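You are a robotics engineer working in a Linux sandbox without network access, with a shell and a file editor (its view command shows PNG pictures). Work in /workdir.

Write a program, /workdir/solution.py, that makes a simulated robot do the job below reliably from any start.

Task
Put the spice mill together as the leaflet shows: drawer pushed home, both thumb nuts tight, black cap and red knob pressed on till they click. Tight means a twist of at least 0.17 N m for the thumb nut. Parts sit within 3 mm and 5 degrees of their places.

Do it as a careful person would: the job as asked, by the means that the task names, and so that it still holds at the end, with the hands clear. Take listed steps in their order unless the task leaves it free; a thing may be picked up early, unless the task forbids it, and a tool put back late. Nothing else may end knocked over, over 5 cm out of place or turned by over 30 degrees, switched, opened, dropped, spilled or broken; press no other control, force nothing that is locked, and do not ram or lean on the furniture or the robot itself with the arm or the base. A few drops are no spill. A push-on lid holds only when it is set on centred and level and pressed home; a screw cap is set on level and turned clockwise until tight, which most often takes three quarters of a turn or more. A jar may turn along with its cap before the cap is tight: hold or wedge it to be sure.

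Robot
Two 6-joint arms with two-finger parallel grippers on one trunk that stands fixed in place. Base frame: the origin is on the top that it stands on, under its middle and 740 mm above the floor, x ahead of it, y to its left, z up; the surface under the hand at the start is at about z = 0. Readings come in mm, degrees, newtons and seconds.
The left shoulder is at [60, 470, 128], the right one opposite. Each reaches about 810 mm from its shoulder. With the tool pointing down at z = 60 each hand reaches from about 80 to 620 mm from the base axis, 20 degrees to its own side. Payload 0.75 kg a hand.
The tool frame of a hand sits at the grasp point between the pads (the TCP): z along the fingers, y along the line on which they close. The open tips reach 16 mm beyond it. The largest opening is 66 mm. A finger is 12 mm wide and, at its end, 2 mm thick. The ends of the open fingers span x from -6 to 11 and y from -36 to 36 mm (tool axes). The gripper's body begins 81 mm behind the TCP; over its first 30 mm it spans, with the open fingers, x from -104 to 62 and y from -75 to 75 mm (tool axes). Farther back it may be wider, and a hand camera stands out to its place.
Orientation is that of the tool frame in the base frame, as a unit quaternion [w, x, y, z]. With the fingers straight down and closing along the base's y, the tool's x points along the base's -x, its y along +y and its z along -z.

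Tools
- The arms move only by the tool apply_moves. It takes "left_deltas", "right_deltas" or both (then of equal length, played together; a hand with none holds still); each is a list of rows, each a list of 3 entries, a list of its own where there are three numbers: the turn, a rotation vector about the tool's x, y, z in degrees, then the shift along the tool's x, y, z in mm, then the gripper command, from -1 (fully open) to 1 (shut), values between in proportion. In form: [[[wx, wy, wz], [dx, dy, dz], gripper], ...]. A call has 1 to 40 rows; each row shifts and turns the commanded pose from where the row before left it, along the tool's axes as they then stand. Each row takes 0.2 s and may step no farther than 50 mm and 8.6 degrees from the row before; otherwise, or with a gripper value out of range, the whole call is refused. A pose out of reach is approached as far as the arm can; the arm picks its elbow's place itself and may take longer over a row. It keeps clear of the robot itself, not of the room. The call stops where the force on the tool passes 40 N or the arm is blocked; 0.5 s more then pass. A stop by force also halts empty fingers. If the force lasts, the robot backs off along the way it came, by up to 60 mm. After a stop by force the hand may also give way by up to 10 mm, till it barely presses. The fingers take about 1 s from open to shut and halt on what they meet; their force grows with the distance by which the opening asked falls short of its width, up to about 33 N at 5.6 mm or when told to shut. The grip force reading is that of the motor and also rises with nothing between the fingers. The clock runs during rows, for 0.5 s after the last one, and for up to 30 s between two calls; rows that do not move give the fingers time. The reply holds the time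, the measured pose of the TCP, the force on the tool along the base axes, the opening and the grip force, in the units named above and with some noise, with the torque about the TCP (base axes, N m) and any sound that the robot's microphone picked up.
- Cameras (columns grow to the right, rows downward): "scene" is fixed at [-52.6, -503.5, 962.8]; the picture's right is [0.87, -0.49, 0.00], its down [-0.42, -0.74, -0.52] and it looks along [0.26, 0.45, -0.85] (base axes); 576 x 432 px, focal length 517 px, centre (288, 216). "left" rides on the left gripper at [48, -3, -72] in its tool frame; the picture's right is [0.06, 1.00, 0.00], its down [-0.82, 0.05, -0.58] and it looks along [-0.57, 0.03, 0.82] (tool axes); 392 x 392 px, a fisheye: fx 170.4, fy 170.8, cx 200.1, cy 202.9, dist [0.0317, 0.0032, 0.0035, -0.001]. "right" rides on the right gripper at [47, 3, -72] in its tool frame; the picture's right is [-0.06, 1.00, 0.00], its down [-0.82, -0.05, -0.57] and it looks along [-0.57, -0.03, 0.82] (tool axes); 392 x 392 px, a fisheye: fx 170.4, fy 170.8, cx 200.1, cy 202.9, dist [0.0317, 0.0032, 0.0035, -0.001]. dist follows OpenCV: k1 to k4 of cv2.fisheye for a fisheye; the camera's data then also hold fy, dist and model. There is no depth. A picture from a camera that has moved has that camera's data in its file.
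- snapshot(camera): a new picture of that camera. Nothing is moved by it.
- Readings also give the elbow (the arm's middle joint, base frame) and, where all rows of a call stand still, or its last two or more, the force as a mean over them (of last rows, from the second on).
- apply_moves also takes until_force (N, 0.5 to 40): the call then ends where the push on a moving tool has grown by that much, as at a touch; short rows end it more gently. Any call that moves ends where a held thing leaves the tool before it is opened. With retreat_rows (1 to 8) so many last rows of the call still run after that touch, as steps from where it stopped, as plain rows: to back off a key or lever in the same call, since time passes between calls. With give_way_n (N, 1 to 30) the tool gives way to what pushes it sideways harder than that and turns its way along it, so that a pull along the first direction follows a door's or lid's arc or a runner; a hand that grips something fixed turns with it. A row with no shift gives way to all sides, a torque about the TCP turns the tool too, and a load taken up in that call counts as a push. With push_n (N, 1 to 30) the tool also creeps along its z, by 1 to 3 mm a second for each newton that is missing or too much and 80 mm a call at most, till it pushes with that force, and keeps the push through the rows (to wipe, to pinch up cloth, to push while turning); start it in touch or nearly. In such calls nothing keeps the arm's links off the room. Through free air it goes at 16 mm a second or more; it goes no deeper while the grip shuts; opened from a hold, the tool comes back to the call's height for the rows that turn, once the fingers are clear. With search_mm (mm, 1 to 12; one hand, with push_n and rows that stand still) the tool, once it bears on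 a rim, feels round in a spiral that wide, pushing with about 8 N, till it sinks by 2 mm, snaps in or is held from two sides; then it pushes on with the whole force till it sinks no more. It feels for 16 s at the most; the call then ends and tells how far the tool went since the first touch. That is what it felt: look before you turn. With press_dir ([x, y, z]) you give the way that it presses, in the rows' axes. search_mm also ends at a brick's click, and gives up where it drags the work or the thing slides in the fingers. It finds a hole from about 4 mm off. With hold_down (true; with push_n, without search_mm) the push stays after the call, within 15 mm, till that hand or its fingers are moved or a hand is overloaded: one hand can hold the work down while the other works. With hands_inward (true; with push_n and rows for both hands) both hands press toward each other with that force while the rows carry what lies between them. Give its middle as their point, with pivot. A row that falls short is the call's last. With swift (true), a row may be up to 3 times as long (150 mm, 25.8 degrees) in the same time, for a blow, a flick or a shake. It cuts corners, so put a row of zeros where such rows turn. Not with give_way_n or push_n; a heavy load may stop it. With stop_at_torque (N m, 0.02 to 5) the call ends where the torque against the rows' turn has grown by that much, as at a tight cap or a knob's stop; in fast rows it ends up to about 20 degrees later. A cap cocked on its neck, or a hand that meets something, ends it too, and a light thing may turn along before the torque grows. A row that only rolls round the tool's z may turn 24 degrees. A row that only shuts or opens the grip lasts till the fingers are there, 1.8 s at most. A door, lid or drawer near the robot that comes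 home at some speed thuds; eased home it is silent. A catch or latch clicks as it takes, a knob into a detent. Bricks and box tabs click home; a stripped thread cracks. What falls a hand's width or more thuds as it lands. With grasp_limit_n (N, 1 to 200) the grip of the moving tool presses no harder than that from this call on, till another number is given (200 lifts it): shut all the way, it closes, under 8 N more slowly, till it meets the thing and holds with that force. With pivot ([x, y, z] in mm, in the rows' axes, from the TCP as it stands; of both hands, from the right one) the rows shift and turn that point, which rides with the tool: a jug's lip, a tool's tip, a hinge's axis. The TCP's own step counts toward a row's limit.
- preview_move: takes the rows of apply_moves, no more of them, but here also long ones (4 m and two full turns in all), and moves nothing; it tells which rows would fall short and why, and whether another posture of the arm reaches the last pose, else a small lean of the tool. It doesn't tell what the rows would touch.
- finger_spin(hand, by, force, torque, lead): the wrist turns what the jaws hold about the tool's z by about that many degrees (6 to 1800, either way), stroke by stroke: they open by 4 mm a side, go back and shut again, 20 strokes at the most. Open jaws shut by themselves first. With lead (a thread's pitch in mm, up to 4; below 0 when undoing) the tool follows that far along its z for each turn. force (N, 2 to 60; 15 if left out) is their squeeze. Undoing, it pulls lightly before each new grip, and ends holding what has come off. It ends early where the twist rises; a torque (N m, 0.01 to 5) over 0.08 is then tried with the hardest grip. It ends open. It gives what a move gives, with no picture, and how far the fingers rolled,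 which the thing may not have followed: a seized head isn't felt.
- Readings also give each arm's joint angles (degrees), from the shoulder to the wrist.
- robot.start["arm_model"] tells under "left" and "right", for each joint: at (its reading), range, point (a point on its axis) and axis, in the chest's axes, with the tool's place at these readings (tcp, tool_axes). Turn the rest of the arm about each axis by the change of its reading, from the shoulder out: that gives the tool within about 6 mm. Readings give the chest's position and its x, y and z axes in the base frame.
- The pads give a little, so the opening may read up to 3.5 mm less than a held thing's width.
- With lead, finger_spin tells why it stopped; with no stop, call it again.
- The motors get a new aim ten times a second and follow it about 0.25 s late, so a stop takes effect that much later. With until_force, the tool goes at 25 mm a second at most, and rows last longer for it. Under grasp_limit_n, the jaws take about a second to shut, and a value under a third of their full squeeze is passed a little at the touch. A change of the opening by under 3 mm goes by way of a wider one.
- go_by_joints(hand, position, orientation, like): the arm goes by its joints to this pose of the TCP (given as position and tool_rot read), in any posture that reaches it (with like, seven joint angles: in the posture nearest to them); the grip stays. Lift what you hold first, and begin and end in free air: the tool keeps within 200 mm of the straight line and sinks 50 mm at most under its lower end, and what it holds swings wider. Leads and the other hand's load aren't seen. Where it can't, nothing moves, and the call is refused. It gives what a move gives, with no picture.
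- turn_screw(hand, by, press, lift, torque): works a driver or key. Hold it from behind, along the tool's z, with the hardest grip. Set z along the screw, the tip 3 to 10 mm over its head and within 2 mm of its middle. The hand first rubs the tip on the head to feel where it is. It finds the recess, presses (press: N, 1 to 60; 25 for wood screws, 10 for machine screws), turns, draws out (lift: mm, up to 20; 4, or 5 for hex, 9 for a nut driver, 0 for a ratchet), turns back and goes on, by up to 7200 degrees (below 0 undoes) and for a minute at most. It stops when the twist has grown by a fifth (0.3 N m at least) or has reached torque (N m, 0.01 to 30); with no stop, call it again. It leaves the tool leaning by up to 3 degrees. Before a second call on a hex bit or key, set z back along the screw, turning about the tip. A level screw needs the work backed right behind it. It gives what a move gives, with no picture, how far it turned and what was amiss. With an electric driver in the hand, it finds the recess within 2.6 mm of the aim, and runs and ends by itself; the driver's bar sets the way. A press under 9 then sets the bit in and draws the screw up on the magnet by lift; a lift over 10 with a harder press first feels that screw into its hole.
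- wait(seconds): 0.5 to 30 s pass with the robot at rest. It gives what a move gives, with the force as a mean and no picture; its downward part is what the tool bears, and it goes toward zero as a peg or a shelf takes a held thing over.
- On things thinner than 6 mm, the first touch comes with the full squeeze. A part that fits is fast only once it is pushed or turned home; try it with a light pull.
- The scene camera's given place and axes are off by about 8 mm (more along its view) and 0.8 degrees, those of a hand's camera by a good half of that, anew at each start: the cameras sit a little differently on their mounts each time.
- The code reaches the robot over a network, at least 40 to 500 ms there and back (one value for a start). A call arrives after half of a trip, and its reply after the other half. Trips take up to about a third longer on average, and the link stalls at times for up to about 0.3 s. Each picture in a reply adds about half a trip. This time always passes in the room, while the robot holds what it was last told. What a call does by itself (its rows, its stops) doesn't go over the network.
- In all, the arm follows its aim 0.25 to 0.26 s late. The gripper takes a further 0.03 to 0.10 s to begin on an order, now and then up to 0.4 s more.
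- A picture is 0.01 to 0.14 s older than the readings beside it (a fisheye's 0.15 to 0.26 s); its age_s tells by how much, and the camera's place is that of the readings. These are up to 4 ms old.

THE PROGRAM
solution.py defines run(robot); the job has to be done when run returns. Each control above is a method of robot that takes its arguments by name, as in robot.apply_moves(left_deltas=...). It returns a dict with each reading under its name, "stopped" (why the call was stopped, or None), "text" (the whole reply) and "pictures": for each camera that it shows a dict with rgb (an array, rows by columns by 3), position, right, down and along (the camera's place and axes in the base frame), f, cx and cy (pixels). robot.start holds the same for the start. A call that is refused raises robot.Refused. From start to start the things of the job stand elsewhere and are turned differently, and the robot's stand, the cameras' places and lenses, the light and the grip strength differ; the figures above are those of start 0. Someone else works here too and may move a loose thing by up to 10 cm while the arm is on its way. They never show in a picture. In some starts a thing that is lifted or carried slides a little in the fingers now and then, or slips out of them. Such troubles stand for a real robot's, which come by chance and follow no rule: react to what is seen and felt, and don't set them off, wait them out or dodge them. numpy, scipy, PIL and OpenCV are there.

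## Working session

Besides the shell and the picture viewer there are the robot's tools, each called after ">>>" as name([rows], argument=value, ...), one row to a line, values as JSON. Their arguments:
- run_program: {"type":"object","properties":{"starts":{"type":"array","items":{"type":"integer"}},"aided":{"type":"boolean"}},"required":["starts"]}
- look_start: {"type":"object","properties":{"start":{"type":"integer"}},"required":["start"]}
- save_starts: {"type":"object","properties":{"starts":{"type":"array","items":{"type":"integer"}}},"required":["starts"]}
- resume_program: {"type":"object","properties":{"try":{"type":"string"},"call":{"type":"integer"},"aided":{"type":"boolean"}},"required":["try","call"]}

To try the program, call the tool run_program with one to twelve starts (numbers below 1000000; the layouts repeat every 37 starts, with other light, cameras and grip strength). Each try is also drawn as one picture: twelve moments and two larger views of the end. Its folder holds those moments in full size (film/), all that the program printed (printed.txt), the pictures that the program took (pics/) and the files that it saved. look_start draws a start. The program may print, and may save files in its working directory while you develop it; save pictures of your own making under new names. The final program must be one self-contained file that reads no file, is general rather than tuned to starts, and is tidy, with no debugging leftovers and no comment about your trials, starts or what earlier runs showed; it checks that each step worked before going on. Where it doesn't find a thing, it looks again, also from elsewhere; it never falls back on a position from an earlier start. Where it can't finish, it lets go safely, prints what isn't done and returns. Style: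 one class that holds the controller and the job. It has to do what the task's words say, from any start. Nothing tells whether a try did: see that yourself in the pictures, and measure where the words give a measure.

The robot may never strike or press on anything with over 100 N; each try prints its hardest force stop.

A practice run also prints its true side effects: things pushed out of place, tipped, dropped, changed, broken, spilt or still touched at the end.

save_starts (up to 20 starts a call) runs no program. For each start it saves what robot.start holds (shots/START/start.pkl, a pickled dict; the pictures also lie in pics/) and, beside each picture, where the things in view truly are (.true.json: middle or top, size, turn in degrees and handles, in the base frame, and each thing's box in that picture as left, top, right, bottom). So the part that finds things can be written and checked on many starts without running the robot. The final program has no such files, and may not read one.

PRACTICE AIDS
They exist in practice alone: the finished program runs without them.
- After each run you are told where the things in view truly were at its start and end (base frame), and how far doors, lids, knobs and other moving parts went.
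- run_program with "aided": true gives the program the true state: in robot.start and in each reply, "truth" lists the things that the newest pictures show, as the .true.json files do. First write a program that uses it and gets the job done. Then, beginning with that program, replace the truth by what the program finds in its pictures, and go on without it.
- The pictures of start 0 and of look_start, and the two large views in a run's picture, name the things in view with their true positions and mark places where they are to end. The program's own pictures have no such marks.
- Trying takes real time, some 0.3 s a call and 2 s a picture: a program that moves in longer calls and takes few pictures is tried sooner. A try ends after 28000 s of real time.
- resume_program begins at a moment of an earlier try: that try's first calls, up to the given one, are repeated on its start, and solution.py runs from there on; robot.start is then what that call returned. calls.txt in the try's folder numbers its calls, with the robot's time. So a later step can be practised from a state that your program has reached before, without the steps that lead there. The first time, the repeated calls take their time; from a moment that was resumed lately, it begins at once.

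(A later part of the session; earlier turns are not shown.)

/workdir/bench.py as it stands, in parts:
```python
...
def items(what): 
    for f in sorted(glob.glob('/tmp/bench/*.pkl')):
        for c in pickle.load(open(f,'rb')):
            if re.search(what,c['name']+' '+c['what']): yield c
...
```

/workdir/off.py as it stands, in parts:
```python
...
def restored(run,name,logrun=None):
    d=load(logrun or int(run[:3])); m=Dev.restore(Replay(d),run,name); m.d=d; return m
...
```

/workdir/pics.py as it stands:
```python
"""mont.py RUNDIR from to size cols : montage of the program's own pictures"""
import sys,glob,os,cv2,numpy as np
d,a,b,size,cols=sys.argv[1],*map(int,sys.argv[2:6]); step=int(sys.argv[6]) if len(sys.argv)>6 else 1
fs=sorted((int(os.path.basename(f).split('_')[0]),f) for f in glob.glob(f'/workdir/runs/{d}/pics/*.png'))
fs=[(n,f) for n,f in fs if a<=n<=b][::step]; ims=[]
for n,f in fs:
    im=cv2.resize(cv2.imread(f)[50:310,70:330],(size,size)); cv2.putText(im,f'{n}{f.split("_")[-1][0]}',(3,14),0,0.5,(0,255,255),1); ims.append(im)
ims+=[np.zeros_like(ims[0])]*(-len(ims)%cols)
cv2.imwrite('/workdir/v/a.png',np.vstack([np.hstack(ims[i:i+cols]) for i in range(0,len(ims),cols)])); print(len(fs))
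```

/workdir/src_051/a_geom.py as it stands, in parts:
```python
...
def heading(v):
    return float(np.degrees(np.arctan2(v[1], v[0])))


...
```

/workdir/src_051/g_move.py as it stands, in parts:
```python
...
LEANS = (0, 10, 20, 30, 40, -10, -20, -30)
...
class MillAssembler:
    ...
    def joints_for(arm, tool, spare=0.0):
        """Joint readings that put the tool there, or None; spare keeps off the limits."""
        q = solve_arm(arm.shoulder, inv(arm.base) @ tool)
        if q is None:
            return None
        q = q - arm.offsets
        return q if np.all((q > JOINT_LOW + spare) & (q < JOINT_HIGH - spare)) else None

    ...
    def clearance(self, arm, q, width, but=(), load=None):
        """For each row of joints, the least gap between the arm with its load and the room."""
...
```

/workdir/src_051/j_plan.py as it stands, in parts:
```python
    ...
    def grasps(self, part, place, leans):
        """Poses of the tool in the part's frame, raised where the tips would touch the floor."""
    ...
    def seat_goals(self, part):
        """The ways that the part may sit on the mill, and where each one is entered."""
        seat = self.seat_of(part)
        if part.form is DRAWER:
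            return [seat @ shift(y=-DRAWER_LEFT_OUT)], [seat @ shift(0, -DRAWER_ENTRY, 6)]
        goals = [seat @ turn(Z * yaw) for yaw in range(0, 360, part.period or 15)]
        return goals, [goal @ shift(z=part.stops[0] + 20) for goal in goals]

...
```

>>> run_program(starts=[219], aided=true)

```text
start 219: the program ran to its end; ended at 382 s after 208 calls; force stops 0; side effects: none; picture: runs/055_start219/film.png
truly, at the start (base frame, mm): spice mill body middle [321.0, 54.0, 74.0], turned -105.0 degrees; mill drawer middle [225.0, 282.0, 35.0], turned -152.0 degrees; ring burr middle [195.0, 425.0, 17.0], turned -126.0 degrees; burr spindle middle [407.0, 246.0, 67.0], turned -89.0 degrees; copper hopper middle [501.0, 378.0, 23.0], turned 156.0 degrees; mill bridge middle [345.0, 358.0, 29.0], turned -89.0 degrees; spacer collar middle [476.0, -323.0, 9.0], turned 73.0 degrees; mill crank middle [201.0, -187.0, 11.0], turned 10.0 degrees; thumb nut middle [208.0, -250.0, 7.0], turned -36.0 degrees; thumb nut middle [485.0, -231.0, 7.0], turned 67.0 degrees; spindle cap middle [447.0, -393.0, 8.0], turned 127.0 degrees; crank knob middle [308.0, -262.0, 28.0], turned 54.0 degrees; mill crank board middle [340.0, -260.0, 5.0], turned -90.0 degrees; spice mill leaflet middle [608.0, 99.0, 133.0], turned -90.0 degrees; mill works board middle [331.0, 315.0, 12.0], turned -89.0 degrees
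truly, at the end (base frame, mm): spice mill body middle [321.0, 54.0, 74.0], turned -105.0 degrees; mill drawer middle [231.0, -53.0, 18.0], turned -120.0 degrees; ring burr middle [195.0, 425.0, 17.0], turned -126.0 degrees; burr spindle middle [407.0, 246.0, 67.0], turned -89.0 degrees; copper hopper middle [501.0, 378.0, 23.0], turned 156.0 degrees; spacer collar middle [476.0, -323.0, 9.0], turned 73.0 degrees; mill crank middle [201.0, -187.0, 11.0], turned 10.0 degrees; thumb nut middle [208.0, -250.0, 7.0], turned -36.0 degrees; thumb nut middle [485.0, -231.0, 7.0], turned 67.0 degrees; spindle cap middle [447.0, -393.0, 8.0], turned 127.0 degrees; crank knob middle [308.0, -262.0, 28.0], turned 54.0 degrees; mill crank board middle [340.0, -260.0, 5.0], turned -90.0 degrees; mill works board middle [331.0, 315.0, 12.0], turned -89.0 degrees; spice mill leaflet middle [608.0, 99.0, 133.0], turned -90.0 degrees
CRASH
```

```bash
cd /workdir; cp final_054.py solution.py; cut -c1-210 runs/055_start219/notes.txt | tail -70; cat src/g_move.py | sed -n 1,140p
```

```text
112 p45 222s drawer first 0.79 @[229.8 -54.2  20.9] t1.7 err[ 2. -4.  3.] T0 y-0
114 p46 229s drawer second 0.75 @[229.8 -54.   21.3] t1.2 err[ 2. -4.  3.] T0 y0
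CHECKPOINT plan2 114
114 p46 229s  plan 0.65 left False -1.18
116 p47 238s drawer check 0.48 @[229.7 -54.2  21.3] t1.5 err[ 2. -4.  3.] T0 y-0
119 p47 243s     reach [-0.42  1.9  -2.17]
122 p47 247s     reach [-0.6   0.81 -0.87]
123 p48 247s drawer check 0.47 @[229.2 -54.   20.8] t1.4 err[ 1. -4.  3.] T0 y-0
   call 124 apply_moves {'until_force': 35} STOP None | left joints allow a turn about the tool's z of: [30.0, -310.0]
124 p48 249s  close_in [-0.8   1.43  0.57]
126 p49 250s drawer check 0.46 @[229.5 -53.6  20.5] t1.3 err[ 2. -4.  3.] T0 y0
127 p49 252s drawer shut 55.00 @[229.5 -53.6  20.5] t1.3 err[ 2. -4.  3.] T0 y0
129 p50 254s drawer held 0.47 held[ 2.4 -0.1 10.7] ax[ 1.3 -0.5] true[124.5 -90.4  49. ] y165 t0
134 p51 265s     reach [-0.35 -1.75  3.25]
137 p51 269s     reach [ 0.23 -0.25  0.18]
144 p52 277s drawer first 0.83 @[230.4 -53.8  21.4] t1.1 err[-1. -1.  3.] T0 y-1
146 p53 283s drawer second 0.78 @[230.4 -53.8  21.6] t1.0 err[-1. -1.  4.] T0 y-1
CHECKPOINT plan3 146
146 p53 283s  plan 0.60 left False -1.03
148 p54 293s drawer check 0.49 @[229.9 -53.5  21. ] t1.1 err[-1. -1.  3.] T0 y-1
151 p54 298s     reach [-1.45  0.27  0.1 ]
154 p54 302s     reach [ 1.3   0.85 -0.73]
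157 p54 307s     reach [-2.   -0.18  0.26]
158 p55 307s drawer check 0.46 @[229.9 -53.8  21. ] t0.8 err[-1. -1.  3.] T0 y-1
161 p55 312s     reach [-0.04 -0.71  0.91]
162 p56 312s drawer check 0.47 @[230.3 -54.1  21. ] t0.7 err[-1. -1.  3.] T0 y-1
   call 163 apply_moves {'until_force': 35} STOP None | left joints allow a turn about the tool's z of: [180.0, -160.0]
163 p56 314s  close_in [-0.36 -0.4   1.  ]
165 p57 315s drawer check 0.43 @[230.5 -53.9  20.6] t0.5 err[-0. -1.  3.] T0 y-1
166 p57 316s drawer shut 54.80 @[230.5 -53.9  20.6] t0.5 err[-0. -1.  3.] T0 y-1
168 p58 318s drawer held 0.44 held[ 2.7 -0.1 10.8] ax[ 1.4 -0.2] true[125.7 -87.   49. ] y-46 t0
173 p59 326s     reach [-0.57 -0.16 -0.64]
180 p60 334s drawer first 0.77 @[229.5 -54.   21. ] t1.4 err[-2. -1.  3.] T0 y-0
182 p61 340s drawer second 0.77 @[229.6 -54.3  20.8] t1.4 err[-1. -1.  3.] T0 y-0
CHECKPOINT plan4 182
182 p61 340s  plan 0.72 left False 1.45
184 p62 350s drawer check 0.45 @[229.9 -54.1  21.4] t1.1 err[-1. -1.  3.] T0 y-0
187 p62 355s     reach [ 0.63 -0.07 -1.19]
188 p63 355s drawer check 0.44 @[229.8 -54.2  20.8] t1.0 err[-1. -1.  3.] T0 y-0
   call 189 apply_moves {'until_force': 35} STOP None | left joints allow a turn about the tool's z of: [210.0, -130.0]
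189 p63 357s  close_in [-0.38 -0.14 -0.08]
191 p64 358s drawer check 0.43 @[229.9 -54.1  20.7] t1.0 err[-1. -1.  3.] T0 y-0
192 p64 360s drawer shut 55.20 @[229.9 -54.1  20.7] t1.0 err[-1. -1.  3.] T0 y-0
194 p65 362s drawer held 0.43 held[3.  0.3 9.8] ax[-1.4  0. ] true[125.7 -87.   49. ] y-15 t0
199 p66 368s     reach [-0.83 -0.82  0.72]
206 p67 376s drawer first 0.73 @[230.3 -54.8  21.3] t1.2 err[-1. -2.  3.] T0 y0
208 p68 382s drawer second 0.75 @[230.4 -55.   21.4] t1.2 err[-1. -2.  3.] T0 y-0
CHECKPOINT plan5 208
ersist(m.install,m.parts[0])
    ~~~~~~~~~^^^^^^^^^^^^^^^^^^^^^^
  File "solution.py", line 2471, in persist
    return step(*things)
  File "solution.py", line 2595, in install
    s.robot.say('=====',part.name); super().install(part); s.checkpoint(str([p is part for p in s.parts].index(True)+1))
                                    ~~~~~~~~~~~~~~~^^^^^^
  File "solution.py", line 2399, in install
    (self.slide_in if form is DRAWER else self.set_on)(part)
    ~~~~~~~~~~~~~~~~~~~~~~~~~~~~~~~~~~~~~~~~~~~~~~~~~~^^^^^^
  File "solution.py", line 2214, in slide_in
    arm, goal = self.fetch(drawer)
                ~~~~~~~~~~^^^^^^^^
  File "solution.py", line 1904, in fetch
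    part.move = self.plan(part)
                ~~~~~~~~~^^^^^^
  File "solution.py", line 2617, in plan
    if s.plans>4: raise RuntimeError('enough')
                  ^^^^^^^^^^^^^^^^^^^^^^^^^^^^
RuntimeError: enough

END t 381.6 cpu 72 real 293 in calls 222 MB 510


# ---------------------------------------------------------------- the controller

TAKE_UP = np.array([0.8, 1.2, 0.9, 0.7, 0.7, 0.6])
RUN_UP = 14.0
GROUND_STEP = 3.0
GROUND = np.stack(np.meshgrid(np.arange(-50, 620, GROUND_STEP), np.arange(-560, 570, GROUND_STEP),
                              [0.0], indexing='ij'), -1)[:, :, 0]
APPROACH = 45.0
LEANS = (0, 10, 20, 30, 40, -10, -20, -30)
STEEP_LEANS = LEANS + (45, 50, -40, -45, -50)
DRAWER_ENTRY, DRAWER_LEFT_OUT = 94.5, 49.0
DOWN_AND_IN = np.array([0, 0.6, -0.8])
ON_THE_STUDS, NUT_GAP, NUT_DOWN = 14.0, 32.0, 2.8
STROKE, THREAD_TURN = 120.0, 2160.0
ATTEMPTS = 11
PARK = (290, 480, 270, 0, 0)
SURVEY = ((310, 430, 0, 0), (440, 420, 0, 0), (430, 260, -15, 5), (310, 250, -20, 0),
          (190, 270, -70, 0), (210, 80, -75, 10), (400, 110, 0, 10), (340, 130, -45, 30))


class Trouble(Exception):
    """A step did not work out; its message says why."""


class MillAssembler:
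    """Drives both arms, keeps track of the things on the table and builds the mill."""

    def __init__(self, robot):
        self.robot = robot
        self.clicked = self.mill_lost = False
        self.whim = 0.0
        self.arms = [self.new_arm('left', 1), self.new_arm('right', -1)]
        self.fixtures = {'unsurveyed': Record(form=UNSURVEYED, place=pose())}
        self.parts = part_list()
        self.views = []
        self.random = np.random.default_rng(0)

    def new_arm(self, name, side):
        start = self.robot.start
        arm = Record(name=name, side=side, shoulder=np.array([60.0, 470.0 * side, 128.0]),
                     mirror=np.array([-side, 1, 1, -side, 1, -side]), offsets=np.zeros(6),
                     base=pose(), grip=-1.0, holding=None, sense=np.ones(6), reluctance=0.0)
        self.read(arm, start)
        arm.aim = arm.q + self.sag(arm.q)
        picture = start['pictures'][name]
        axes = Rotation.from_matrix(np.array([picture[k] for k in ('right', 'down', 'along')]).T)
        arm.mount = (inv(arm_chain(arm.shoulder, arm.q)[2])
                     @ pose(picture['position'], axes.as_matrix()))
        return arm

    def part(self, form):
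        return next(part for part in self.parts if part.form is form)

    def free_arms(self):
        return [arm for arm in self.arms if arm.holding is None]

    # ------------------------------------------------------------ readings and kinematics

    def read(self, arm, reply):
        arm.q = np.delete(reply[arm.name + '_joint angles'], 2) * arm.mirror
        w, x, y, z = reply[arm.name + '_tool_rot']
        tool = pose(reply[arm.name + '_position'], Rotation.from_quat([x, y, z, w]).as_matrix())
        q = solve_arm(arm.shoulder, tool)
        if q is not None and np.abs(q - arm.q).max() < 1:
            arm.q = (arm.q + q) / 2
        arm.width = reply[arm.name + '_width']
        arm.force = np.array(reply[arm.name + '_wrist_force'])
        self.clicked |= any(word in str(reply.get('heard')) for word in ('snap', 'click'))
        part = arm.holding
        if part is not None and arm.grip == 1 and arm.width < max(part.width - 8, 2):
            part.place, part.lost, part.holder = self.tool_at(arm) @ part.held, True, None
            arm.aim, arm.holding = arm.q, None
            raise Trouble('the %s slipped out of the fingers' % part.name)

    @staticmethod
    def sag(q):
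        """How far the joints' aims lie from the joints when they bear the arm's weight."""
        elbow, wrist, tool = arm_chain(np.zeros(3), q)
        elbow, wrist, tip = (np.hypot(p[..., 0], p[..., 1]) for p in (elbow, wrist, tool[..., 3]))
        weight = 0.6 * wrist + 0.4 * tip
        return np.stack([0 * tip, 0.2 - 0.003 * weight, -0.15 - 0.0009 * (weight - elbow), 0 * tip,
                         -0.002 * (tip - wrist), 0 * tip], -1)

    @staticmethod
    def friction(sag):
        """How far an aim has to lead a joint before it slides; that grows with its load."""
        return np.array([0.16, 0.2, 0.12, 0.18, 0.2, 0.08]) + np.abs(sag) * (0, 0.5, 0.65, 0, 0, 0)

    @staticmethod
    def tool_at(arm, q=None):
        """Where the tool truly is, as far as the calibration knows."""
        return arm.base @ arm_chain(arm.shoulder, (arm.q if q is None else q) + arm.offsets)[2]

    @staticmethod
    def joints_for(arm, tool, spare=0.0):
        """Joint readings that put the tool there, or None; spare keeps off the limits."""
        q = solve_arm(arm.shoulder, inv(arm.base) @ tool)
        if q is None:
            return None
        q = q - arm.offsets
        return q if np.all((q > JOINT_LOW + spare) & (q < JOINT_HIGH - spare)) else None

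    # ------------------------------------------------------------ keeping clear

    def obstacles(self, arm, but=()):
        things = list(self.fixtures.values()) + self.parts
        found = [(thing.form, thing.place) for thing in things
                 if thing.place is not None and not any(thing is other for other in but)]
        return found + [(POLE, pose()), (ARM_BASE, shift(*arm.shoulder[:2]))]

    def clearance(self, arm, q, width, but=(), load=None):
        """For each row of joints, the least gap between the arm with its load and the room."""
        elbow, wrist, tool = arm_chain(arm.shoulder, q + arm.offsets)
        balls = hand_balls(width)
        if load is not None:
            balls = np.vstack([balls, np.c_[load, np.zeros(len(load))]])
        forearm = np.stack([wrist + (elbow - wrist) * k for k in (0.2, 0.4, 0.6)], 1)
        centres = apply(arm.base, np.concatenate([apply(tool, balls[:, :3]), forearm], 1))
        radii = np.r_[balls[:, 3], 40, 40, 40]
        gaps = np.minimum(centres[..., 2] - radii, 40)
        for form, place in self.obstacles(arm, but):
            near = norm(centres - apply(place, form.middle), axis=-1) - radii < form.reach + 40
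            if near.any():
                gap = -depth_in_shape(form, apply(inv(place), centres[near]))
                gaps[near] = np.minimum(gaps[near], gap - radii[np.nonzero(near)[1]])
        return gaps.min(1)

    def route(self, arm, goal):
        """Joint waypoints to the goal that keep well clear of everything, or None."""
        part = arm.holding
        load = None if part is None else apply(part.held, part.form.points[::4])
        ends = np.array([arm.q, goal])
        end_tips = self.tool_at(arm, ends)[:, :3, 3]
        end_gaps = self.clearance(arm, ends, arm.width, [part], load)

        def clear(way, room):
            path = self.in_steps(way, 2.0)
            tips = self.tool_at(arm, path)[:, None, :3, 3]
```

```bash
cd /workdir; grep -v reach runs/055_start219/notes.txt | cut -c1-170 | sed -n 1,52p; cat > d219.py <<'EOF'
from off import *
m=restored('055_start219','plan1','055.219')
d=m.parts[0]
print({k:(f.place[:3,3].round(),heading(f.place[:3,0]).round(1)) for k,f in m.fixtures.items()})
goals,entries=m.seat_goals(d); print(goals[0][:3,3],entries[0][:3,3])
gr=m.grasps(d,d.place,LEANS)
for arm in m.arms:
    tools=goals[0]@gr; backs=entries[0]@gr
    for k,(t,b) in enumerate(zip(tools,backs)):
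        n=m.joints_for(arm,t,3.); f=m.joints_for(arm,b,3.)
        gap=None
        if n is not None and f is not None: gap=m.clearance(arm,np.array([n,(2*n+f)/3,f]),d.width+7,[d])
        print(arm.name,k,t[:3,2].round(2),None if n is None else n.round(),None if f is None else f.round(),gap)
EOF
python3 d219.py
```

```text
44 p18 88s ring burr first 0.72 @[199.1 423.9  13.3] t15.1 err[ 4. -1. -4.] T15 y-0
46 p19 92s ring burr second 0.57 @[198.8 424.   14.4] t15.3 err[ 4. -1. -3.] T15 y0
48 p20 95s hopper first 0.44 @[504.9 375.9  24.1] t0.5 err[ 4. -2.  1.] T0
50 p21 100s hopper second 0.47 @[504.9 375.9  24.4] t0.6 err[ 4. -2.  1.] T0
52 p22 103s bridge first 0.86 @[348.3 356.6  28.9] t0.3 err[ 3. -1. -0.] T0 y-0
54 p23 107s bridge second 0.77 @[348.2 356.8  29.4] t0.2 err[ 3. -1.  0.] T0 y-0
56 p24 111s drawer first 0.80 @[229.1 280.2  36.4] t0.7 err[ 4. -2.  1.] T0 y0
58 p25 117s drawer second 0.64 @[229. 280.  36.] t1.0 err[ 4. -2.  1.] T0 y0
60 p26 120s spindle first 0.20 @[409.8 243.   66.5] t0.7 err[ 3. -3. -1.] T0 y-2
62 p27 126s spindle second 0.16 @[409.9 242.9  66.4] t0.7 err[ 3. -3. -1.] T0 y-4
65 p28 133s crank first 0.19 @[ 201.1 -190.5   12.4] t2.6 err[ 0. -4.  1.] T0 y-1
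67 p29 138s crank second 0.32 @[ 200.9 -190.3   14. ] t0.5 err[-0. -3.  3.] T0 y-0
69 p30 142s thumb nut first 0.46 @[ 485.6 -236.5    9.7] t169.9 err[ 1. -5.  3.] T0
71 p31 147s thumb nut second 0.48 @[ 485.6 -237.     5.5] t1.4 err[ 1. -6. -2.] T0
73 p32 151s thumb nut first 0.39 @[ 208.2 -253.    11.8] t168.9 err[ 0. -3.  5.] T0
75 p33 156s thumb nut second 0.43 @[ 208.7 -252.2    6.2] t1.1 err[ 1. -2. -1.] T0
77 p34 160s red knob first 0.33 @[ 309.  -265.    29.8] t0.6 err[ 1. -3.  2.] T0
79 p35 164s red knob second 0.30 @[ 308.9 -265.2   29.1] t0.3 err[ 1. -3.  1.] T0
81 p36 168s spacer first 0.64 @[ 477.4 -332.7    6.9] t21.0 err[  1. -10.  -2.] T0
83 p37 173s spacer second 0.62 @[ 475.5 -329.3    8.9] t0.3 err[-0. -6. -0.] T0
85 p38 176s black cap first 0.50 @[ 447.3 -399.3    6.2] t4.3 err[ 0. -6. -2.] T0
87 p39 183s black cap second 0.34 @[ 447.7 -400.1    9. ] t2.4 err[ 1. -7.  1.] T0
CHECKPOINT 0 87
mill [349.75  43.98   0.  ] 74.55039555568398
87 p39 183s drawer found 0 @[229. 280.  36.] t1.0 err[ 4. -2.  1.] T0 y0
87 p39 183s ring burr found 0 @[198.7 423.   15.4] t15.3 err[ 4. -2. -2.] T15 y0
87 p39 183s spindle found 0 @[408.9 243.6  66.5] t0.0 err[ 2. -2. -0.] T0 y-0
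87 p39 183s hopper found 0 @[504.9 375.9  24.4] t0.6 err[ 4. -2.  1.] T0
87 p39 183s bridge found 0 @[348.2 356.8  29.4] t0.2 err[ 3. -1.  0.] T0 y-0
87 p39 183s thumb nut found 0 @[ 208.7 -252.2    6.2] t1.1 err[ 1. -2. -1.] T0
87 p39 183s thumb nut found 0 @[ 485.4 -237.1    5.7] t1.4 err[ 0. -6. -1.] T0
87 p39 183s spacer found 0 @[ 475.5 -329.3    8.9] t0.3 err[-0. -6. -0.] T0
87 p39 183s crank found 0 @[ 200.9 -190.3   14. ] t0.5 err[-0. -3.  3.] T0 y-0
87 p39 183s red knob found 0 @[ 308.9 -265.2   29.1] t0.3 err[ 1. -3.  1.] T0
87 p39 183s black cap found 0 @[ 447.7 -400.1    9. ] t2.4 err[ 1. -7.  1.] T0
===== drawer
CHECKPOINT plan1 87
87 p39 183s  plan 0.68 left False -0.96
90 p40 193s drawer check 0.44 @[227.1 281.1  37. ] t0.6 err[ 2. -1.  2.] T0 y0
94 p41 197s drawer check 0.43 @[227.1 281.   36.5] t0.4 err[ 2. -1.  1.] T0 y0
   call 95 apply_moves {'until_force': 35} STOP None | left joints allow a turn about the tool's z of: [160.0, -190.0]
95 p41 199s  close_in [0.59 0.21 0.52]
97 p42 200s drawer check 0.40 @[226.9 281.1  36.2] t0.3 err[ 2. -1.  1.] T0 y0
98 p42 202s drawer shut 55.00 @[226.9 281.1  36.2] t0.3 err[ 2. -1.  1.] T0 y0
100 p43 204s drawer held 0.43 held[ 4.1 -0.1 10.1] ax[ 0.6 -0.3] 
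112 p45 222s drawer first 0.79 @[229.8 -54.2  20.9] t1.7 err[ 2. -4.  3.] T0 y-0
114 p46 229s drawer second 0.75 @[229.8 -54.   21.3] t1.2 err[ 2. -4.  3.] T0 y0
CHECKPOINT plan2 114
114 p46 229s  plan 0.65 left False -1.18
116 p47 238s drawer check 0.48 @[229.7 -54.2  21.3] t1.5 err[ 2. -4.  3.] T0 y-0
123 p48 247s drawer check 0.47 @[229.2 -54.   20.8] t1.4 err[ 1. -4.  3.] T0 y-0
   call 124 apply_moves {'until_force': 35} STOP None | left joints allow a turn about the tool's z of: [30.0, -310.0]Traceback (most recent call last):
  File "/workdir/d219.py", line 4, in <module>
    print({k:(f.place[:3,3].round(),heading(f.place[:3,0]).round(1)) for k,f in m.fixtures.items()})
                                    ^^^^^^^^^^^^^^^^^^^^^^^^^^^^
AttributeError: 'float' object has no attribute 'round'
```

```bash
cd /workdir; cat src/h_survey.py; grep -n "def find_mill" -A32 src/i_find.py; grep -n "^MILL" -B3 -A22 src/f_parts.py; head -12 runs/055_start219/notes.txt | cut -c1-200
```

```text
    # ------------------------------------------------------------ surveying the table

    @staticmethod
    def tones(views, points, sharpness=10):
        """Lightness, redness and yellowness at points of the table, against its own grey."""
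        total, weights = 0.0, 1e-9
        for view in views:
            inside = apply(inv(view.camera), points).astype(np.float32)
            pixels = project(view.lens, inside)
            weight = sample(view.free, pixels) * (200 / norm(inside, axis=-1)) ** sharpness
            total = total + sample(view.rgb, pixels) / view.arm.grey * weight[..., None]
            weights = weights + weight
        r, g, b = np.moveaxis(total / weights[..., None], -1, 0) + 0.03
        tone = np.stack([(r + g + b) / 3, (r - g) / (r + g), (g - b) / (g + b)], -1)
        return np.where(weights[..., None] > 1e-6, tone, (1, 0, 0))

    @staticmethod
    def table_grey(views):
        colours = []
        for view in views:
            inside = apply(inv(view.camera), GROUND[::3, ::3].reshape(-1, 3))
            pixels = project(view.lens, inside)
            near = (sample(view.free, pixels) > 0.9) & (norm(inside, axis=1) < 380)
            colours.append(sample(view.rgb, pixels[near]))
        colours = np.vstack(colours)
        plain = np.ptp(colours, axis=1) < 0.3 * colours.max(1) - 0.02
        return np.median(colours[plain], axis=0)

    @staticmethod
    def best_rectangle(mask, form, yaws):
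        """Where the shape's footprint best covers a mask of the ground grid."""
        span = np.arange(-60, 61) * GROUND_STEP
        window = np.stack(np.meshgrid(span, span, [form.middle[2]], indexing='ij'), -1)[:, :, 0]
        found = []
        for yaw in yaws:
            gap = np.maximum(*np.moveaxis(np.abs(window @ rot(Z * yaw))[..., :2]
                                          - (form.high - form.low)[:2] / 2, -1, 0))
            kernel = (gap < 0) / (gap < 0).sum() - ((gap > 0) & (gap < 25)) / (gap < 25).sum() * 2
            score = cv2.filter2D(np.float32(mask), -1, kernel, borderType=cv2.BORDER_CONSTANT)
            at = np.unravel_index(score.argmax(), score.shape)
            found.append((score[at], pose(GROUND[at], rot(Z * yaw)) @ shift(*-form.middle[:2])))
        return max(found, key=lambda entry: entry[0])

    def covers(self, camera, but=()):
        """The tall things that may hide others, in a camera's frame."""
        things = [self.fixtures.get('mill')] + [part for part in self.parts if part.seated]
        return [(thing.form, inv(camera) @ thing.place) for thing in things
                if thing is not None and not any(thing is other for other in but)]

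    def support(self, views, form, places, blur, covered=False):
        """How well the pictures' edges bear out each of a stack of like places."""
        total, count = 0.0, 12.0
        for view in views:
            covers = self.covers(view.camera) if covered else ()
            score, seen = outline_scores(view, form, inv(view.camera) @ places, blur, covers)
            total, count = total + score, count + 0.5 * (seen + seen.max())
        return total / count

    def home_in(self, views, form, place, spread, blur, tries=500):
        """Random search round a place, narrowing; spread is for shifts and turns."""
        for scale in (1.0, 0.55, 0.3):
            steps = self.random.normal(size=(tries, 6)) * spread * scale
            steps[0] = 0
            middle, turns = apply(place, form.middle), rot(steps[:, 3:])
            places = pose(middle + steps[:, :3] - turns @ middle, turns) @ place
            scores = self.support(views, form, places, round(max(0.7, blur * scale), 1))
            place = places[scores.argmax()]
        return place, scores.max()

    @staticmethod
    def nearest_views(views, point, count):
        """The views that show a point best."""
        def worth(view):
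            inside = apply(inv(view.camera), point + 25 * np.vstack([np.eye(3), -np.eye(3)]))
            return np.mean(sample(view.free, project(view.lens, inside)) / norm(inside, axis=1))
        return [view for view in sorted(views, key=worth, reverse=True)[:count] if worth(view) > 0]

    def sight(self, view, thing, slack):
        """Measures where a fixture lies in one view, for the calibration."""
        view.sightings.pop(thing.name, None)
        place, form = thing.place, thing.form
        if len(visible_edges(view, form, inv(view.camera) @ place)[0]) < 50:
            return
        if slack > 3:
            place, _ = self.home_in([view], form, place, slack * np.array([1, 1, .6, .12, .12, .2]),
                                    1.5 + slack / 6, 900)
        place = inv(view.camera) @ place
        found = fit_edges([(view, form, self.covers(view.camera, [thing]))],
                          lambda x: [nudge(place, x, form.middle)], (8, 8, 8, 3, 3, 3))
        if found.score > 0.22 and found.count >= 50:
            view.sightings[thing.name] = (nudge(place, found.x, form.middle), found.information)

    def calibrate(self):
        """Fits the arms' joint offsets and seats, and the fixtures' places, to all sightings."""
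        names = list(self.fixtures)
        starts = [self.fixtures[name].place for name in names]
        seen = [(view, names.index(name), *sighting)
                for view in self.views for name, sighting in view.sightings.items()]
        middles = np.array([self.fixtures[names[k]].form.middle for _, k, _, _ in seen])[:, None]
        measured = np.array([place for _, _, place, _ in seen])
        weights = []
        for (view, _, _, information), middle in zip(seen, apply(measured, middles)[:, 0]):
            lever = middle - apply(inv(view.arm.mount), -WRIST_TO_TCP * Z)
            play = np.vstack([np.radians(np.cross(np.eye(3), lever)).T, np.eye(3)]) * 0.4
            spread = 2 * np.linalg.inv(information) + play @ play.T + np.diag([.3] * 3 + [.01] * 3)
            weights.append(np.linalg.cholesky(np.linalg.inv(spread)).T)
        sigma = np.r_[np.tile((1, 1, 1, 2.2, 2.2, 2.2, 3, 3, 2, 0.3, 0.3), 2),
                      np.tile((200, 200, 50), len(names))]

        def misfit(x):
            """Takes these numbers on, and gives the errors that they leave."""
            for arm, values in zip(self.arms, x[:22].reshape(2, 11)):
                arm.offsets = values[:6]
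                arm.base = shift(*values[6:9]) @ turn((*values[9:], 0), arm.shoulder)
            for name, start, (dx, dy, yaw) in zip(names, starts, x[22:].reshape(-1, 3)):
                self.fixtures[name].place = nudge(start, (dx, dy, 0, 0, 0, yaw))
            for arm in self.arms:
                views = [view for view in self.views if view.arm is arm]
                for view, tool in zip(views, self.tool_at(arm, np.array([v.q for v in views]))):
                    view.camera = tool @ arm.mount
            model = (inv(np.array([view.camera for view, *_ in seen]))
                     @ np.array([self.fixtures[names[k]].place for _, k, _, _ in seen]))
            errors = np.c_[(apply(model, middles) - apply(measured, middles))[:, 0],
                           rotvec(model @ inv(measured))]
            errors = (np.array(weights) @ errors[..., None])[..., 0]
            errors *= (1 + (errors ** 2).sum(1, keepdims=True) / 10) ** -0.4
            return np.r_[errors.ravel(), x / sigma]

        guess = np.zeros(len(sigma))
        guess[:22] = np.concatenate([
            np.r_[arm.offsets, apply(arm.base, arm.shoulder) - arm.shoulder, rotvec(arm.base)[:2]]
            for arm in self.arms])
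        misfit(least_squares(misfit, guess, x_scale=sigma, max_nfev=25, ftol=1e-4).x)

    def find_fixtures(self):
        """Finds the boards, the mill and the leaflet in the survey, and calibrates on them."""
        light, _, yellow = np.moveaxis(self.tones(self.views, GROUND + 12 * Z), -1, 0)
        wood = (yellow > 0.1) & (light > 0.7)
        self.fixtures = {}
        for name, form, side in (('works board', WORKS_BOARD, 1), ('crank board', CRANK_BOARD, -1)):
            _, place = self.best_rectangle(wood & (GROUND[..., 1] * side > 40), form,
                                           range(-135, -44, 3))
            self.add_fixture(name, form, place, 12)
        self.calibrate()
        dark = (light < 0.7) & (np.abs(GROUND[..., 1]) < 280)
        _, place = self.best_rectangle(dark, MILL, range(0, 180, 10))
        centre = apply(place, MILL.middle * (1, 1, 0))
        stances = [pose(centre, rot(Z * yaw)) @ shift(*-MILL.middle[:2])
                   for yaw in range(0, 360, 8)]
        self.add_fixture('mill', MILL, self.best_stance(MILL, stances, 28), 8)
        self.calibrate()
        stances = [pose((x, y, 0), rot(Z * yaw) @ rot(-X * LEAFLET_LEAN)) for x in (400, 460, 520)
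                   for y in range(-90, 211, 60) for yaw in (-93, -90, -87, -84)]
        self.add_fixture('leaflet', LEAFLET, self.best_stance(LEAFLET, stances, 30), 0)
        for view in self.views:
            for thing in self.fixtures.values():
                self.sight(view, thing, 4)
        self.calibrate()

    def add_fixture(self, name, form, place, slack):
        self.fixtures[name] = thing = Record(name=name, form=form, place=place)
        for view in self.nearest_views(self.views, apply(place, form.middle), 7 * (slack > 0)):
            self.sight(view, thing, slack)

    def scan(self, views, form, places, reach, step, blur=2.0):
        """Slides each of these places about on the table; gives scores and places, best first."""
        span = np.arange(-reach, reach + 0.1, step)
        slides = pose(np.stack(np.meshgrid(span, span, [0]), -1).reshape(-1, 3))
        slides = slides[np.argsort(norm(slides[:, :3, 3], axis=1))]
        found = []
        for place in places:
            scores = self.support(views, form, slides @ place, blur)
            found.append((scores.max(), slides[scores.argmax()] @ place))
        return sorted(found, key=lambda entry: -entry[0])

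    def best_stance(self, form, places, reach):
        """The best of these upright places of a fixture."""
        middle = np.mean([apply(place, form.middle * (1, 1, 0)) for place in places], axis=0)
        views = self.nearest_views(self.views, middle, 5)
        found = [self.home_in(views, form, place, np.array([3, 3, 0, 0, 0, 3]), 2.0, 200)
                 for _, place in self.scan(views, form, places, reach, 4)[:5]]
        return max(found, key=lambda entry: entry[1])[0]

    def look_around(self, arm, height):
        self.take_turn(arm)
        self.set_opening(arm, 66)
        views = []
        for x, y, yaw, lean in SURVEY:
            self.stand(arm, x, y, height + 10 * (x < 350), yaw, lean)
            views.append(self.look(arm))
        return views

    def survey(self):
        for arm in self.arms:
            self.stand(arm, *PARK)
        for arm in self.arms:
            first = prepare(self.robot.start['pictures'][arm.name])
            first.width = self.robot.start[arm.name + '_width']
            self.set_opening(arm, 20)
            second = prepare(self.robot.snapshot(camera=arm.name)['pictures'][arm.name])
            second.width = arm.width
            arm.mount = find_mount([first, second], arm.mount)
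            self.views += self.look_around(arm, 200)
            arm.grey = self.table_grey(self.views[-len(SURVEY):])
        self.find_fixtures()
        board = self.fixtures['works board'].place
        self.fixtures['other work'] = Record(form=OTHER_WORK, place=shift(y=board[1, 3]))
270:    def find_mill(self):
271-        """Finds the mill again after it has been moved."""
272-        mill = self.fixtures['mill']
273-        arm = max(self.free_arms(), key=lambda arm: arm.side * mill.place[1, 3])
274-        views = self.nearest_views(self.look_around(arm, 240), apply(mill.place, 40 * Z), 4)
275-        start = pose(mill.place[:3, 3] * (1, 1, 0), rot(Z * heading(mill.place[:3, 0])))
276-        places = [start @ turn(Z * yaw) for yaw in range(-32, 33, 8)]
277-        found = [self.home_in(views, MILL, place, np.array([3, 3, 0, 0, 0, 3]), 2.0, 200)
278-                 for _, place in self.scan(views, MILL, places, 115, 5)[:4]]
279-        self.move_mill(max(found, key=lambda entry: entry[1])[0])
280-        self.check_mill()
281-        self.mill_lost = False
21-END_ON = {'spindle': (0.1, 0.4), 'red knob': (0, 0.15)}
22-HOLDERS = {'spindle': shift(70, 75, 6), 'bridge': shift(-43, 15, 25)}
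23-
24:MILL = shape([box((-70, 70), (-115, 60), (0, 12)), box((-52.2, 52.2), (-52.2, 52.2), (12, 80)),
25-              box((-36, 36), (-52.25, -52.2), (57, 72)),
26-              box((-25, 25), (-25, 25), (74, 80), cut=True), rod(18, 52, 74, cut=True),
27-              box((-29.7, 29.7), (-52.2, 44), (12, 52), cut=True, mouth=-Y),
28-              rod(8, 55, 64), rod(4.5, 57, 64, cut=True)]
29-             + [rod(6, 80, 127.5, at=(x, 0)) for x in STUDS]
30-             + [rod(3, 127.5, 148, at=(x, 0)) for x in STUDS], 5.0, 45)
31-WORKS_BOARD = shape([box((-120, 120), (-115, 115), (0, 17))], 9.0, 8)
32-CRANK_BOARD = shape([box((-100, 100), (-80, 80), (0, 10))], 7.0, 8)
33-LEAFLET = shape([box((-210, 210), (0, 1), (0, 297))], 12.0, 4)
34-
35-DRAWER = shape([box((-27.7, 27.7), (-33.2, 55.5), (0, 35.5)),
36-                box((-29.4, 29.4), (-37.7, -33.2), (0, 35.5)),
37-                box((-23.9, 23.9), (-33.2, 51.8), (3.7, 35.5), cut=True),
38-                lathe([(-55, 4.5), (-52.3, 7.4), (-37.7, 3.2)], at=(0, 18.5), axis=1)], 4.0, 45)
39-RING = shape([rod(16.7, 0, 8.7), box((-24, 24), (-24, 24), (8.7, 14)), rod(18.5, 14, 26),
40-              lathe([(0, 13), (26, 15)], cut=True)], 3.0)
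41-SPINDLE = shape([rod(4, 0, 8.5), lathe([(8.5, 13), (21, 13), (36.6, 6)]), rod(4.1, 36.6, 95.3),
42-                 box((-3, 3), (-3, 3), (95.3, 110.6)), rod(2.6, 110.6, 121)], 2.5)
43-SPINDLE_HEAD = shape([rod(4.1, 80, 95.3)] + SPINDLE.solids[3:], 1.5)
44-HOPPER = shape([lathe([(0, 22.4), (10.5, 22.4), (27, 28.3), (45.5, 29)]),
45-                lathe([(0, 20.2), (10.5, 20.2), (27, 26.3), (45.5, 27.4)], cut=True)], 3.5, 60)
46-BRIDGE = shape([box((-54, 54), (-11, 11), (0, 8)), rod(4.4, 0, 8, cut=True)]
--
54-CRANK_WITH_KNOB = shape(CRANK.solids[:3] + [lathe(KNOB.solids[0].profile + (4, 0), at=PIN)], 2.5)
55-CAP = shape([rod(7.7, 0, 13.3), lathe([(13.3, 6), (16, 1)], edges=False), rod(2.8, 0, 0.4)], 1.8)
56-
57:MILL_BULK = shape([box((-54, 54), (-54, 54), (0, 82), edges=False),
58-                   box((-56, 56), (-28, 28), (82, 150), edges=False)], probes=8)
59-POLE = shape([rod(55, 0, 90, edges=False), rod(32, 90, 900, edges=False)])
60-ARM_BASE = shape([rod(105, 0, 25, edges=False), rod(75, 25, 170, edges=False)])
61-OTHER_WORK = shape([box((100, 900), (235, 700), (0, 130), edges=False)])
62-UNSURVEYED = shape([box((100, 900), (-900, 900), (0, 150), edges=False),
63-                    box((520, 900), (-900, 900), (0, 270), edges=False)])
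64-
65-
66-def hold(grip, width, yaws=range(0, 360, 15), frame=np.eye(3)):
67-    """A way to hold a part: at grip, where it is width wide, with the hand at one of the yaws
68-    round the z axis of frame."""
69-    return dict(grip=np.array(grip, float), width=width, yaws=yaws, frame=frame)
70-
71-
72-def other_holds(part):
73-    """Holds for a part that lies so that the usual one fails: by its flange, or end to end."""
74-    if part.form is RING:
75-        return [hold(11.4 * Z, 48, range(0, 360, 90))]
76-    if part.name not in END_TO_END or not 50 < tilt_of(part.place) < 130:
77-        return []
78-    length, rise = END_TO_END[part.name]
79-    up = unit(part.place[2, :3] * (1, 1, 0))
44 p18 88s ring burr first 0.72 @[199.1 423.9  13.3] t15.1 err[ 4. -1. -4.] T15 y-0
46 p19 92s ring burr second 0.57 @[198.8 424.   14.4] t15.3 err[ 4. -1. -3.] T15 y0
48 p20 95s hopper first 0.44 @[504.9 375.9  24.1] t0.5 err[ 4. -2.  1.] T0
50 p21 100s hopper second 0.47 @[504.9 375.9  24.4] t0.6 err[ 4. -2.  1.] T0
52 p22 103s bridge first 0.86 @[348.3 356.6  28.9] t0.3 err[ 3. -1. -0.] T0 y-0
54 p23 107s bridge second 0.77 @[348.2 356.8  29.4] t0.2 err[ 3. -1.  0.] T0 y-0
56 p24 111s drawer first 0.80 @[229.1 280.2  36.4] t0.7 err[ 4. -2.  1.] T0 y0
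58 p25 117s drawer second 0.64 @[229. 280.  36.] t1.0 err[ 4. -2.  1.] T0 y0
60 p26 120s spindle first 0.20 @[409.8 243.   66.5] t0.7 err[ 3. -3. -1.] T0 y-2
62 p27 126s spindle second 0.16 @[409.9 242.9  66.4] t0.7 err[ 3. -3. -1.] T0 y-4
65 p28 133s crank first 0.19 @[ 201.1 -190.5   12.4] t2.6 err[ 0. -4.  1.] T0 y-1
67 p29 138s crank second 0.32 @[ 200.9 -190.3   14. ] t0.5 err[-0. -3.  3.] T0 y-0
```

```bash
cd /workdir; cat src/d_vis.py
```

```text
# ---------------------------------------------------------------- pictures

def lens_of(picture):
    return Record(focal=np.array([picture['f'], picture['fy']]), k=np.array(picture['dist'], float),
                  centre=np.array([picture['cx'], picture['cy']]))


def project(lens, points):
    """Pixels of points given in a fisheye camera's frame."""
    r = np.hypot(points[..., 0], points[..., 1]) + 1e-9
    theta = np.minimum(np.arctan2(r, points[..., 2]), 1.7)
    k, t = lens.k, theta * theta
    scale = theta * (1 + t * (k[0] + t * (k[1] + t * (k[2] + t * k[3])))) / r
    return points[..., :2] * scale[..., None] * lens.focal + lens.centre


def sample(image, pixels):
    """Bilinear values of an image at an array of pixels; zero outside."""
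    flat = pixels.reshape(-1, 2).astype(np.float32)
    count = len(flat)
    flat = np.vstack([flat, np.zeros((-count % 512 or 512, 2), np.float32)])
    values = cv2.remap(image, flat.reshape(-1, 512, 2), None, cv2.INTER_LINEAR)
    values = values.reshape(len(flat), -1)[:count]
    return values.reshape(pixels.shape[:-1] + image.shape[2:])


def prepare(picture):
    """A view: a picture's colours and gradients, with its lens."""
    rgb = picture['rgb'].astype(np.float32) / 255
    lab = cv2.cvtColor(rgb, cv2.COLOR_RGB2Lab)
    soft = cv2.GaussianBlur(lab, (0, 0), 0.6)
    gx = cv2.Scharr(soft, cv2.CV_32F, 1, 0) / 32
    gy = cv2.Scharr(soft, cv2.CV_32F, 0, 1) / 32
    tensor = np.dstack([(gx * gx - gy * gy).sum(2), 2 * (gx * gy).sum(2),
                        (gx * gx + gy * gy).sum(2)])
    lens = lens_of(picture)
    rows, columns = np.indices(lab.shape[:2])
    free = (np.hypot(columns - lens.centre[0], rows - lens.centre[1]) < 192).astype(np.float32)
    return Record(rgb=rgb, gx=gx, gy=gy, tensor=tensor, lens=lens, free=free, fields={})


def edge_field(view, blur):
    """Edge direction, as a doubled angle, weighted by how clear the edge is."""
    if blur not in view.fields:
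        field = view.tensor[..., :2] / (view.tensor[..., 2:] + 4.0) * view.free[..., None]
        view.fields[blur] = cv2.GaussianBlur(field, (0, 0), blur) if blur else field
    return view.fields[blur]


def visible_edges(view, form, place, covers=(), most=None):
    """Edge points and tangents of a shape at a place in the camera's frame that show there."""
    eye = inv(place)[:3, 3]
    points, tangents = edges_seen_from(form, eye)
    if most:
        keep = slice(None, None, 1 + len(points) // most)
    else:
        keep = sample(view.free, project(view.lens, apply(place, points))) > 0.9
    points, tangents = points[keep], tangents[keep]
    keep = ~hidden_by(form, points, eye)
    for other, other_place in covers:
        back = inv(other_place)
        keep[keep] = ~hidden_by(other, apply(back @ place, points[keep]), back[:3, 3])
    return points[keep], tangents[keep]


def image_normals(lens, points, tangents):
    """Pixels and edge normals for points and tangents in the camera's frame, and how much
    of the tangent's length shows."""
    pixels = project(lens, points)
    along = project(lens, points + 0.1 * tangents) - pixels
    length = norm(along, axis=-1)
    shown = length * norm(points, axis=-1) / (0.1 * lens.focal[0])
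    along = along / np.maximum(length, 1e-9)[..., None]
    return pixels, np.stack([along[..., 1], -along[..., 0]], -1), np.minimum(shown, 1)


def edge_support(view, pixels, normals, blur):
    """From -1 to 1: whether the picture has an edge there that runs the same way."""
    field = sample(edge_field(view, blur), pixels)
    nx, ny = normals[..., 0], normals[..., 1]
    return field[..., 0] * (nx * nx - ny * ny) + field[..., 1] * 2 * nx * ny


def outline_scores(view, form, places, blur, covers=()):
    """For a stack of like places in the camera's frame: the edges' support, and their count."""
    points, tangents = visible_edges(view, form, places[0], covers, 120)
    _, normals, shown = image_normals(view.lens, apply(places[0], points),
                                      tangents @ places[0][:3, :3].T)
    pixels = project(view.lens, apply(places, points).astype(np.float32))
    return (edge_support(view, pixels, normals, blur) @ shown, sample(view.free, pixels) @ shown)


def edge_peaks(view, pixels, normals, reach):
    """Offsets and strengths of the edges that cross each normal within reach."""
    offsets = np.arange(-np.ceil(reach), np.ceil(reach) + 0.1, 0.5)
    at = pixels[:, None] + offsets[:, None] * normals[:, None]
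    gx, gy = sample(view.gx, at), sample(view.gy, at)
    nx, ny = normals[:, 0, None, None], normals[:, 1, None, None]
    across = ((gx * nx + gy * ny) ** 2).sum(2)
    along = ((gx * ny - gy * nx) ** 2).sum(2)
    size = np.sqrt(across)
    before, here, after = size[:, :-2], size[:, 1:-1], size[:, 2:]
    where = offsets[1:-1] + 0.25 * (after - before) / np.maximum(2 * here - before - after, 1e-6)
    clear = np.maximum(across - 3 * along, 0) / (across + 3.0) * (size / (size + 6.0)) ** 0.5
    peak = (here > before) & (here >= after)
    return np.where(peak, where, 0), clear[:, 1:-1] * peak * sample(view.free, at)[:, 1:-1]


def evidence(view, form, place, covers=()):
    """How much of a shape's outline the picture bears out, by length and in every direction."""
    points, tangents = visible_edges(view, form, place, covers)
    if len(points) < 10:
        return 0.0
    pixels, normals, shown = image_normals(view.lens, apply(place, points),
                                           tangents @ place[:3, :3].T)
    where, strength = edge_peaks(view, pixels, normals, 3)
    support = (strength * np.exp(-0.5 * (where / 0.9) ** 2)).max(1)
    scale = view.lens.focal[0] / norm(apply(place, form.middle))
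    step = form.spacing * scale
    apart = pixels[:, None] - pixels
    across = (apart * normals).sum(2)
    crowd = np.exp(-0.5 * ((across / 1.2) ** 2 + (norm(apart, axis=2) / step) ** 2))
    length = 2.5 * step / crowd.sum(1) * np.minimum(1, 2 * shown)
    spread = (normals.T * length) @ normals + 1e-6 * np.eye(2)
    weakest = np.linalg.eigvals(np.linalg.solve(spread, (normals.T * length * support) @ normals))
    return float(length @ (support - 0.12) / (3.2 * scale * (form.high - form.low).sum())
                 + 0.4 * weakest.real.min())


def fit_edges(items, layout, sigma, reaches=(4, 3, 2, 1.5, 1.2), start=None):
    """Finds the numbers x for which the models' edges best lie on those in the pictures.

    items are (view, shape, covers); layout(x) gives each item's place in its camera's
    frame, covers are (shape, place) in the same frame, and sigma is the spread of x round zero.
    """
    sigma = np.asarray(sigma, float)
    x = np.zeros(len(sigma)) if start is None else np.array(start, float)
    prior = np.diag(sigma ** -2.0)
    steps = np.diag(np.minimum(sigma, 1.0) * 0.02)
    edges, information, support = None, prior, None
    for stage, reach in enumerate(reaches):
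        places = layout(x)
        if stage % 2 == 0:
            edges = [visible_edges(view, form, place, covers)
                     for (view, form, covers), place in zip(items, places)]
        moved = [layout(x + step) for step in steps]
        slopes, wheres, strengths = [], [], []
        for i, ((view, _, _), (points, tangents)) in enumerate(zip(items, edges)):
            inside = apply(places[i], points)
            pixels, normals, shown = image_normals(view.lens, inside,
                                                   tangents @ places[i][:3, :3].T)
            others = np.array([apply(m[i], points) for m in moved])
            slopes.append(((project(view.lens, others) - pixels) * normals).sum(2).T
                          / np.diag(steps))
            where, strength = edge_peaks(view, pixels, normals, 1.5 * reach + 1)
            wheres.append(where)
            strengths.append(strength * np.minimum(1, 1.5 * shown)[:, None])
        slope, where, strength = np.vstack(slopes), np.vstack(wheres), np.vstack(strengths)
        change = np.zeros(len(x))
        for width in reach * np.array([1.0, 0.8, 0.65, 0.5, 0.5]):
            miss = where - (slope @ change)[:, None]
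            liking = strength * np.exp(-0.5 * (miss / width) ** 2)
            support = liking.max(1, initial=0)
            sharp = liking ** 3
            target = (sharp * where).sum(1) / (sharp.sum(1) + 1e-12)
            weight = support / max(0.6, width) ** 2
            information = (slope.T * weight) @ slope + prior
            change = np.linalg.solve(information, slope.T @ (weight * target) - prior @ x)
        x = x + change
    return Record(x=x, score=float(support.sum() / (len(support) + 5)), count=len(support),
                  information=information, oddness=float(x @ prior @ x))
```

```bash
cd /workdir; cat mont.py | head -12; ls runs/*/log.pkl | wc -l; ls -d runs/*/ck_0.pkl | wc -l;  ls -d runs/*/ck_0.pkl | sed 's/runs.//;s/.ck_0.pkl//' | tr '\n' ' '; grep -n "def look(" -A22 src/g_move.py; grep -n "def check_mill" -A22 src/i_find.py; grep -n "def find_parts" -A30 src/i_find.py; python3 pics.py 055_start219 0 43 300 6
```

```text
import glob,pickle,cv2,numpy as np
def load(run):
    r,_,s=str(run).partition('.')
    return pickle.load(open(sorted(glob.glob(f'/workdir/runs/{int(r):03d}_start{s or "*"}/log.pkl'))[0],'rb'))
def mont(ims,cols,path='/workdir/v/a.png'):
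    h,w=max(i.shape[0] for i in ims),max(i.shape[1] for i in ims)
    ims=[np.pad(i,((0,h-i.shape[0]),(0,w-i.shape[1]),(0,0))) for i in ims]
    ims+=[np.zeros_like(ims[0])]*(-len(ims)%cols)
    cv2.imwrite(path,np.vstack([np.hstack(ims[i:i+cols]) for i in range(0,len(ims),cols)]))
156
107
010_start0 012_start14 012_start28 012_start7 020_start10 020_start13 020_start14 020_start19 020_start2 020_start23 020_start25 020_start5 032_start0 032_start3 033_start0 033_start12 033_start13 033_start2 033_start3 033_start5 034_start1 034_start10 034_start23 034_start6 034_start7 035_start14 035_start15 035_start19 035_start23 035_start4 035_start9 036_start0 036_start1 036_start10 036_start3 036_start6 036_start9 037_start13 037_start14 037_start19 037_start2 037_start23 037_start5 037_start7 038_start11 038_start12 038_start16 038_start17 038_start18 038_start8 039_start20 039_start21 039_start22 039_start24 039_start25 039_start26 040_start12 040_start16 040_start22 040_start24 040_start5 040_start8 041_start12 041_start16 041_start22 041_start24 041_start5 041_start8 042_start27 042_start28 042_start29 042_start30 042_start31 042_start32 043_start29 043_start33 043_start34 043_start35 043_start36 043_start5 044_start37 044_start38 044_start40 044_start43 044_start46 044_start47 045_start39 045_start41 045_start44 045_start48 045_start50 045_start51 047_start131 047_start132 048_start134 048_start136 048_start137 048_start141 048_start148 048_start169 050_start141 050_start52 050_start53 050_start54 050_start55 050_start56 055_start219 326:    def look(self, arm):
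327-        """A view from the hand's camera, with the fingers masked."""
328-        view = prepare(self.robot.snapshot(camera=arm.name)['pictures'][arm.name])
329-        view.arm, view.q, view.width, view.sightings = arm, arm.q, arm.width, {}
330-        view.camera = self.tool_at(arm) @ arm.mount
331-        mask_fingers(view, arm.mount, arm.width)
332-        return view
267:    def check_mill(self):
268-        self.fit_mill(self.peer(apply(self.fixtures['mill'].place, 155 * Z), 75), 8)
269-
270-    def find_mill(self):
271-        """Finds the mill again after it has been moved."""
272-        mill = self.fixtures['mill']
273-        arm = max(self.free_arms(), key=lambda arm: arm.side * mill.place[1, 3])
274-        views = self.nearest_views(self.look_around(arm, 240), apply(mill.place, 40 * Z), 4)
275-        start = pose(mill.place[:3, 3] * (1, 1, 0), rot(Z * heading(mill.place[:3, 0])))
276-        places = [start @ turn(Z * yaw) for yaw in range(-32, 33, 8)]
277-        found = [self.home_in(views, MILL, place, np.array([3, 3, 0, 0, 0, 3]), 2.0, 200)
278-                 for _, place in self.scan(views, MILL, places, 115, 5)[:4]]
279-        self.move_mill(max(found, key=lambda entry: entry[1])[0])
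280-        self.check_mill()
281-        self.mill_lost = False
253:    def find_parts(self):
254-        """Picks the parts out of the survey, the large ones first, and looks at each closely."""
255-        spots, leads = self.spots(self.views, 0), []
256-        for part in sorted(self.parts, key=lambda part: (part.holder is None, -part.form.reach)):
257-            if part.holder is None:
258-                found = self.search(part, self.views, spots, (0,) if part.period else (0, 80))
259-            else:
260-                found = [self.fixtures['works board'].place @ part.holder]
261-            part.place = found[0] if found else None
262-            leads.append((part, found))
263-        leads.sort(key=lambda entry: -entry[1][0][1, 3] if entry[1] else np.inf)
264-        for part, found in leads:
265-            self.locate(part, found)
266-
267-    def check_mill(self):
268-        self.fit_mill(self.peer(apply(self.fixtures['mill'].place, 155 * Z), 75), 8)
269-
270-    def find_mill(self):
271-        """Finds the mill again after it has been moved."""
272-        mill = self.fixtures['mill']
273-        arm = max(self.free_arms(), key=lambda arm: arm.side * mill.place[1, 3])
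274-        views = self.nearest_views(self.look_around(arm, 240), apply(mill.place, 40 * Z), 4)
275-        start = pose(mill.place[:3, 3] * (1, 1, 0), rot(Z * heading(mill.place[:3, 0])))
276-        places = [start @ turn(Z * yaw) for yaw in range(-32, 33, 8)]
277-        found = [self.home_in(views, MILL, place, np.array([3, 3, 0, 0, 0, 3]), 2.0, 200)
278-                 for _, place in self.scan(views, MILL, places, 115, 5)[:4]]
279-        self.move_mill(max(found, key=lambda entry: entry[1])[0])
280-        self.check_mill()
281-        self.mill_lost = False
18
```

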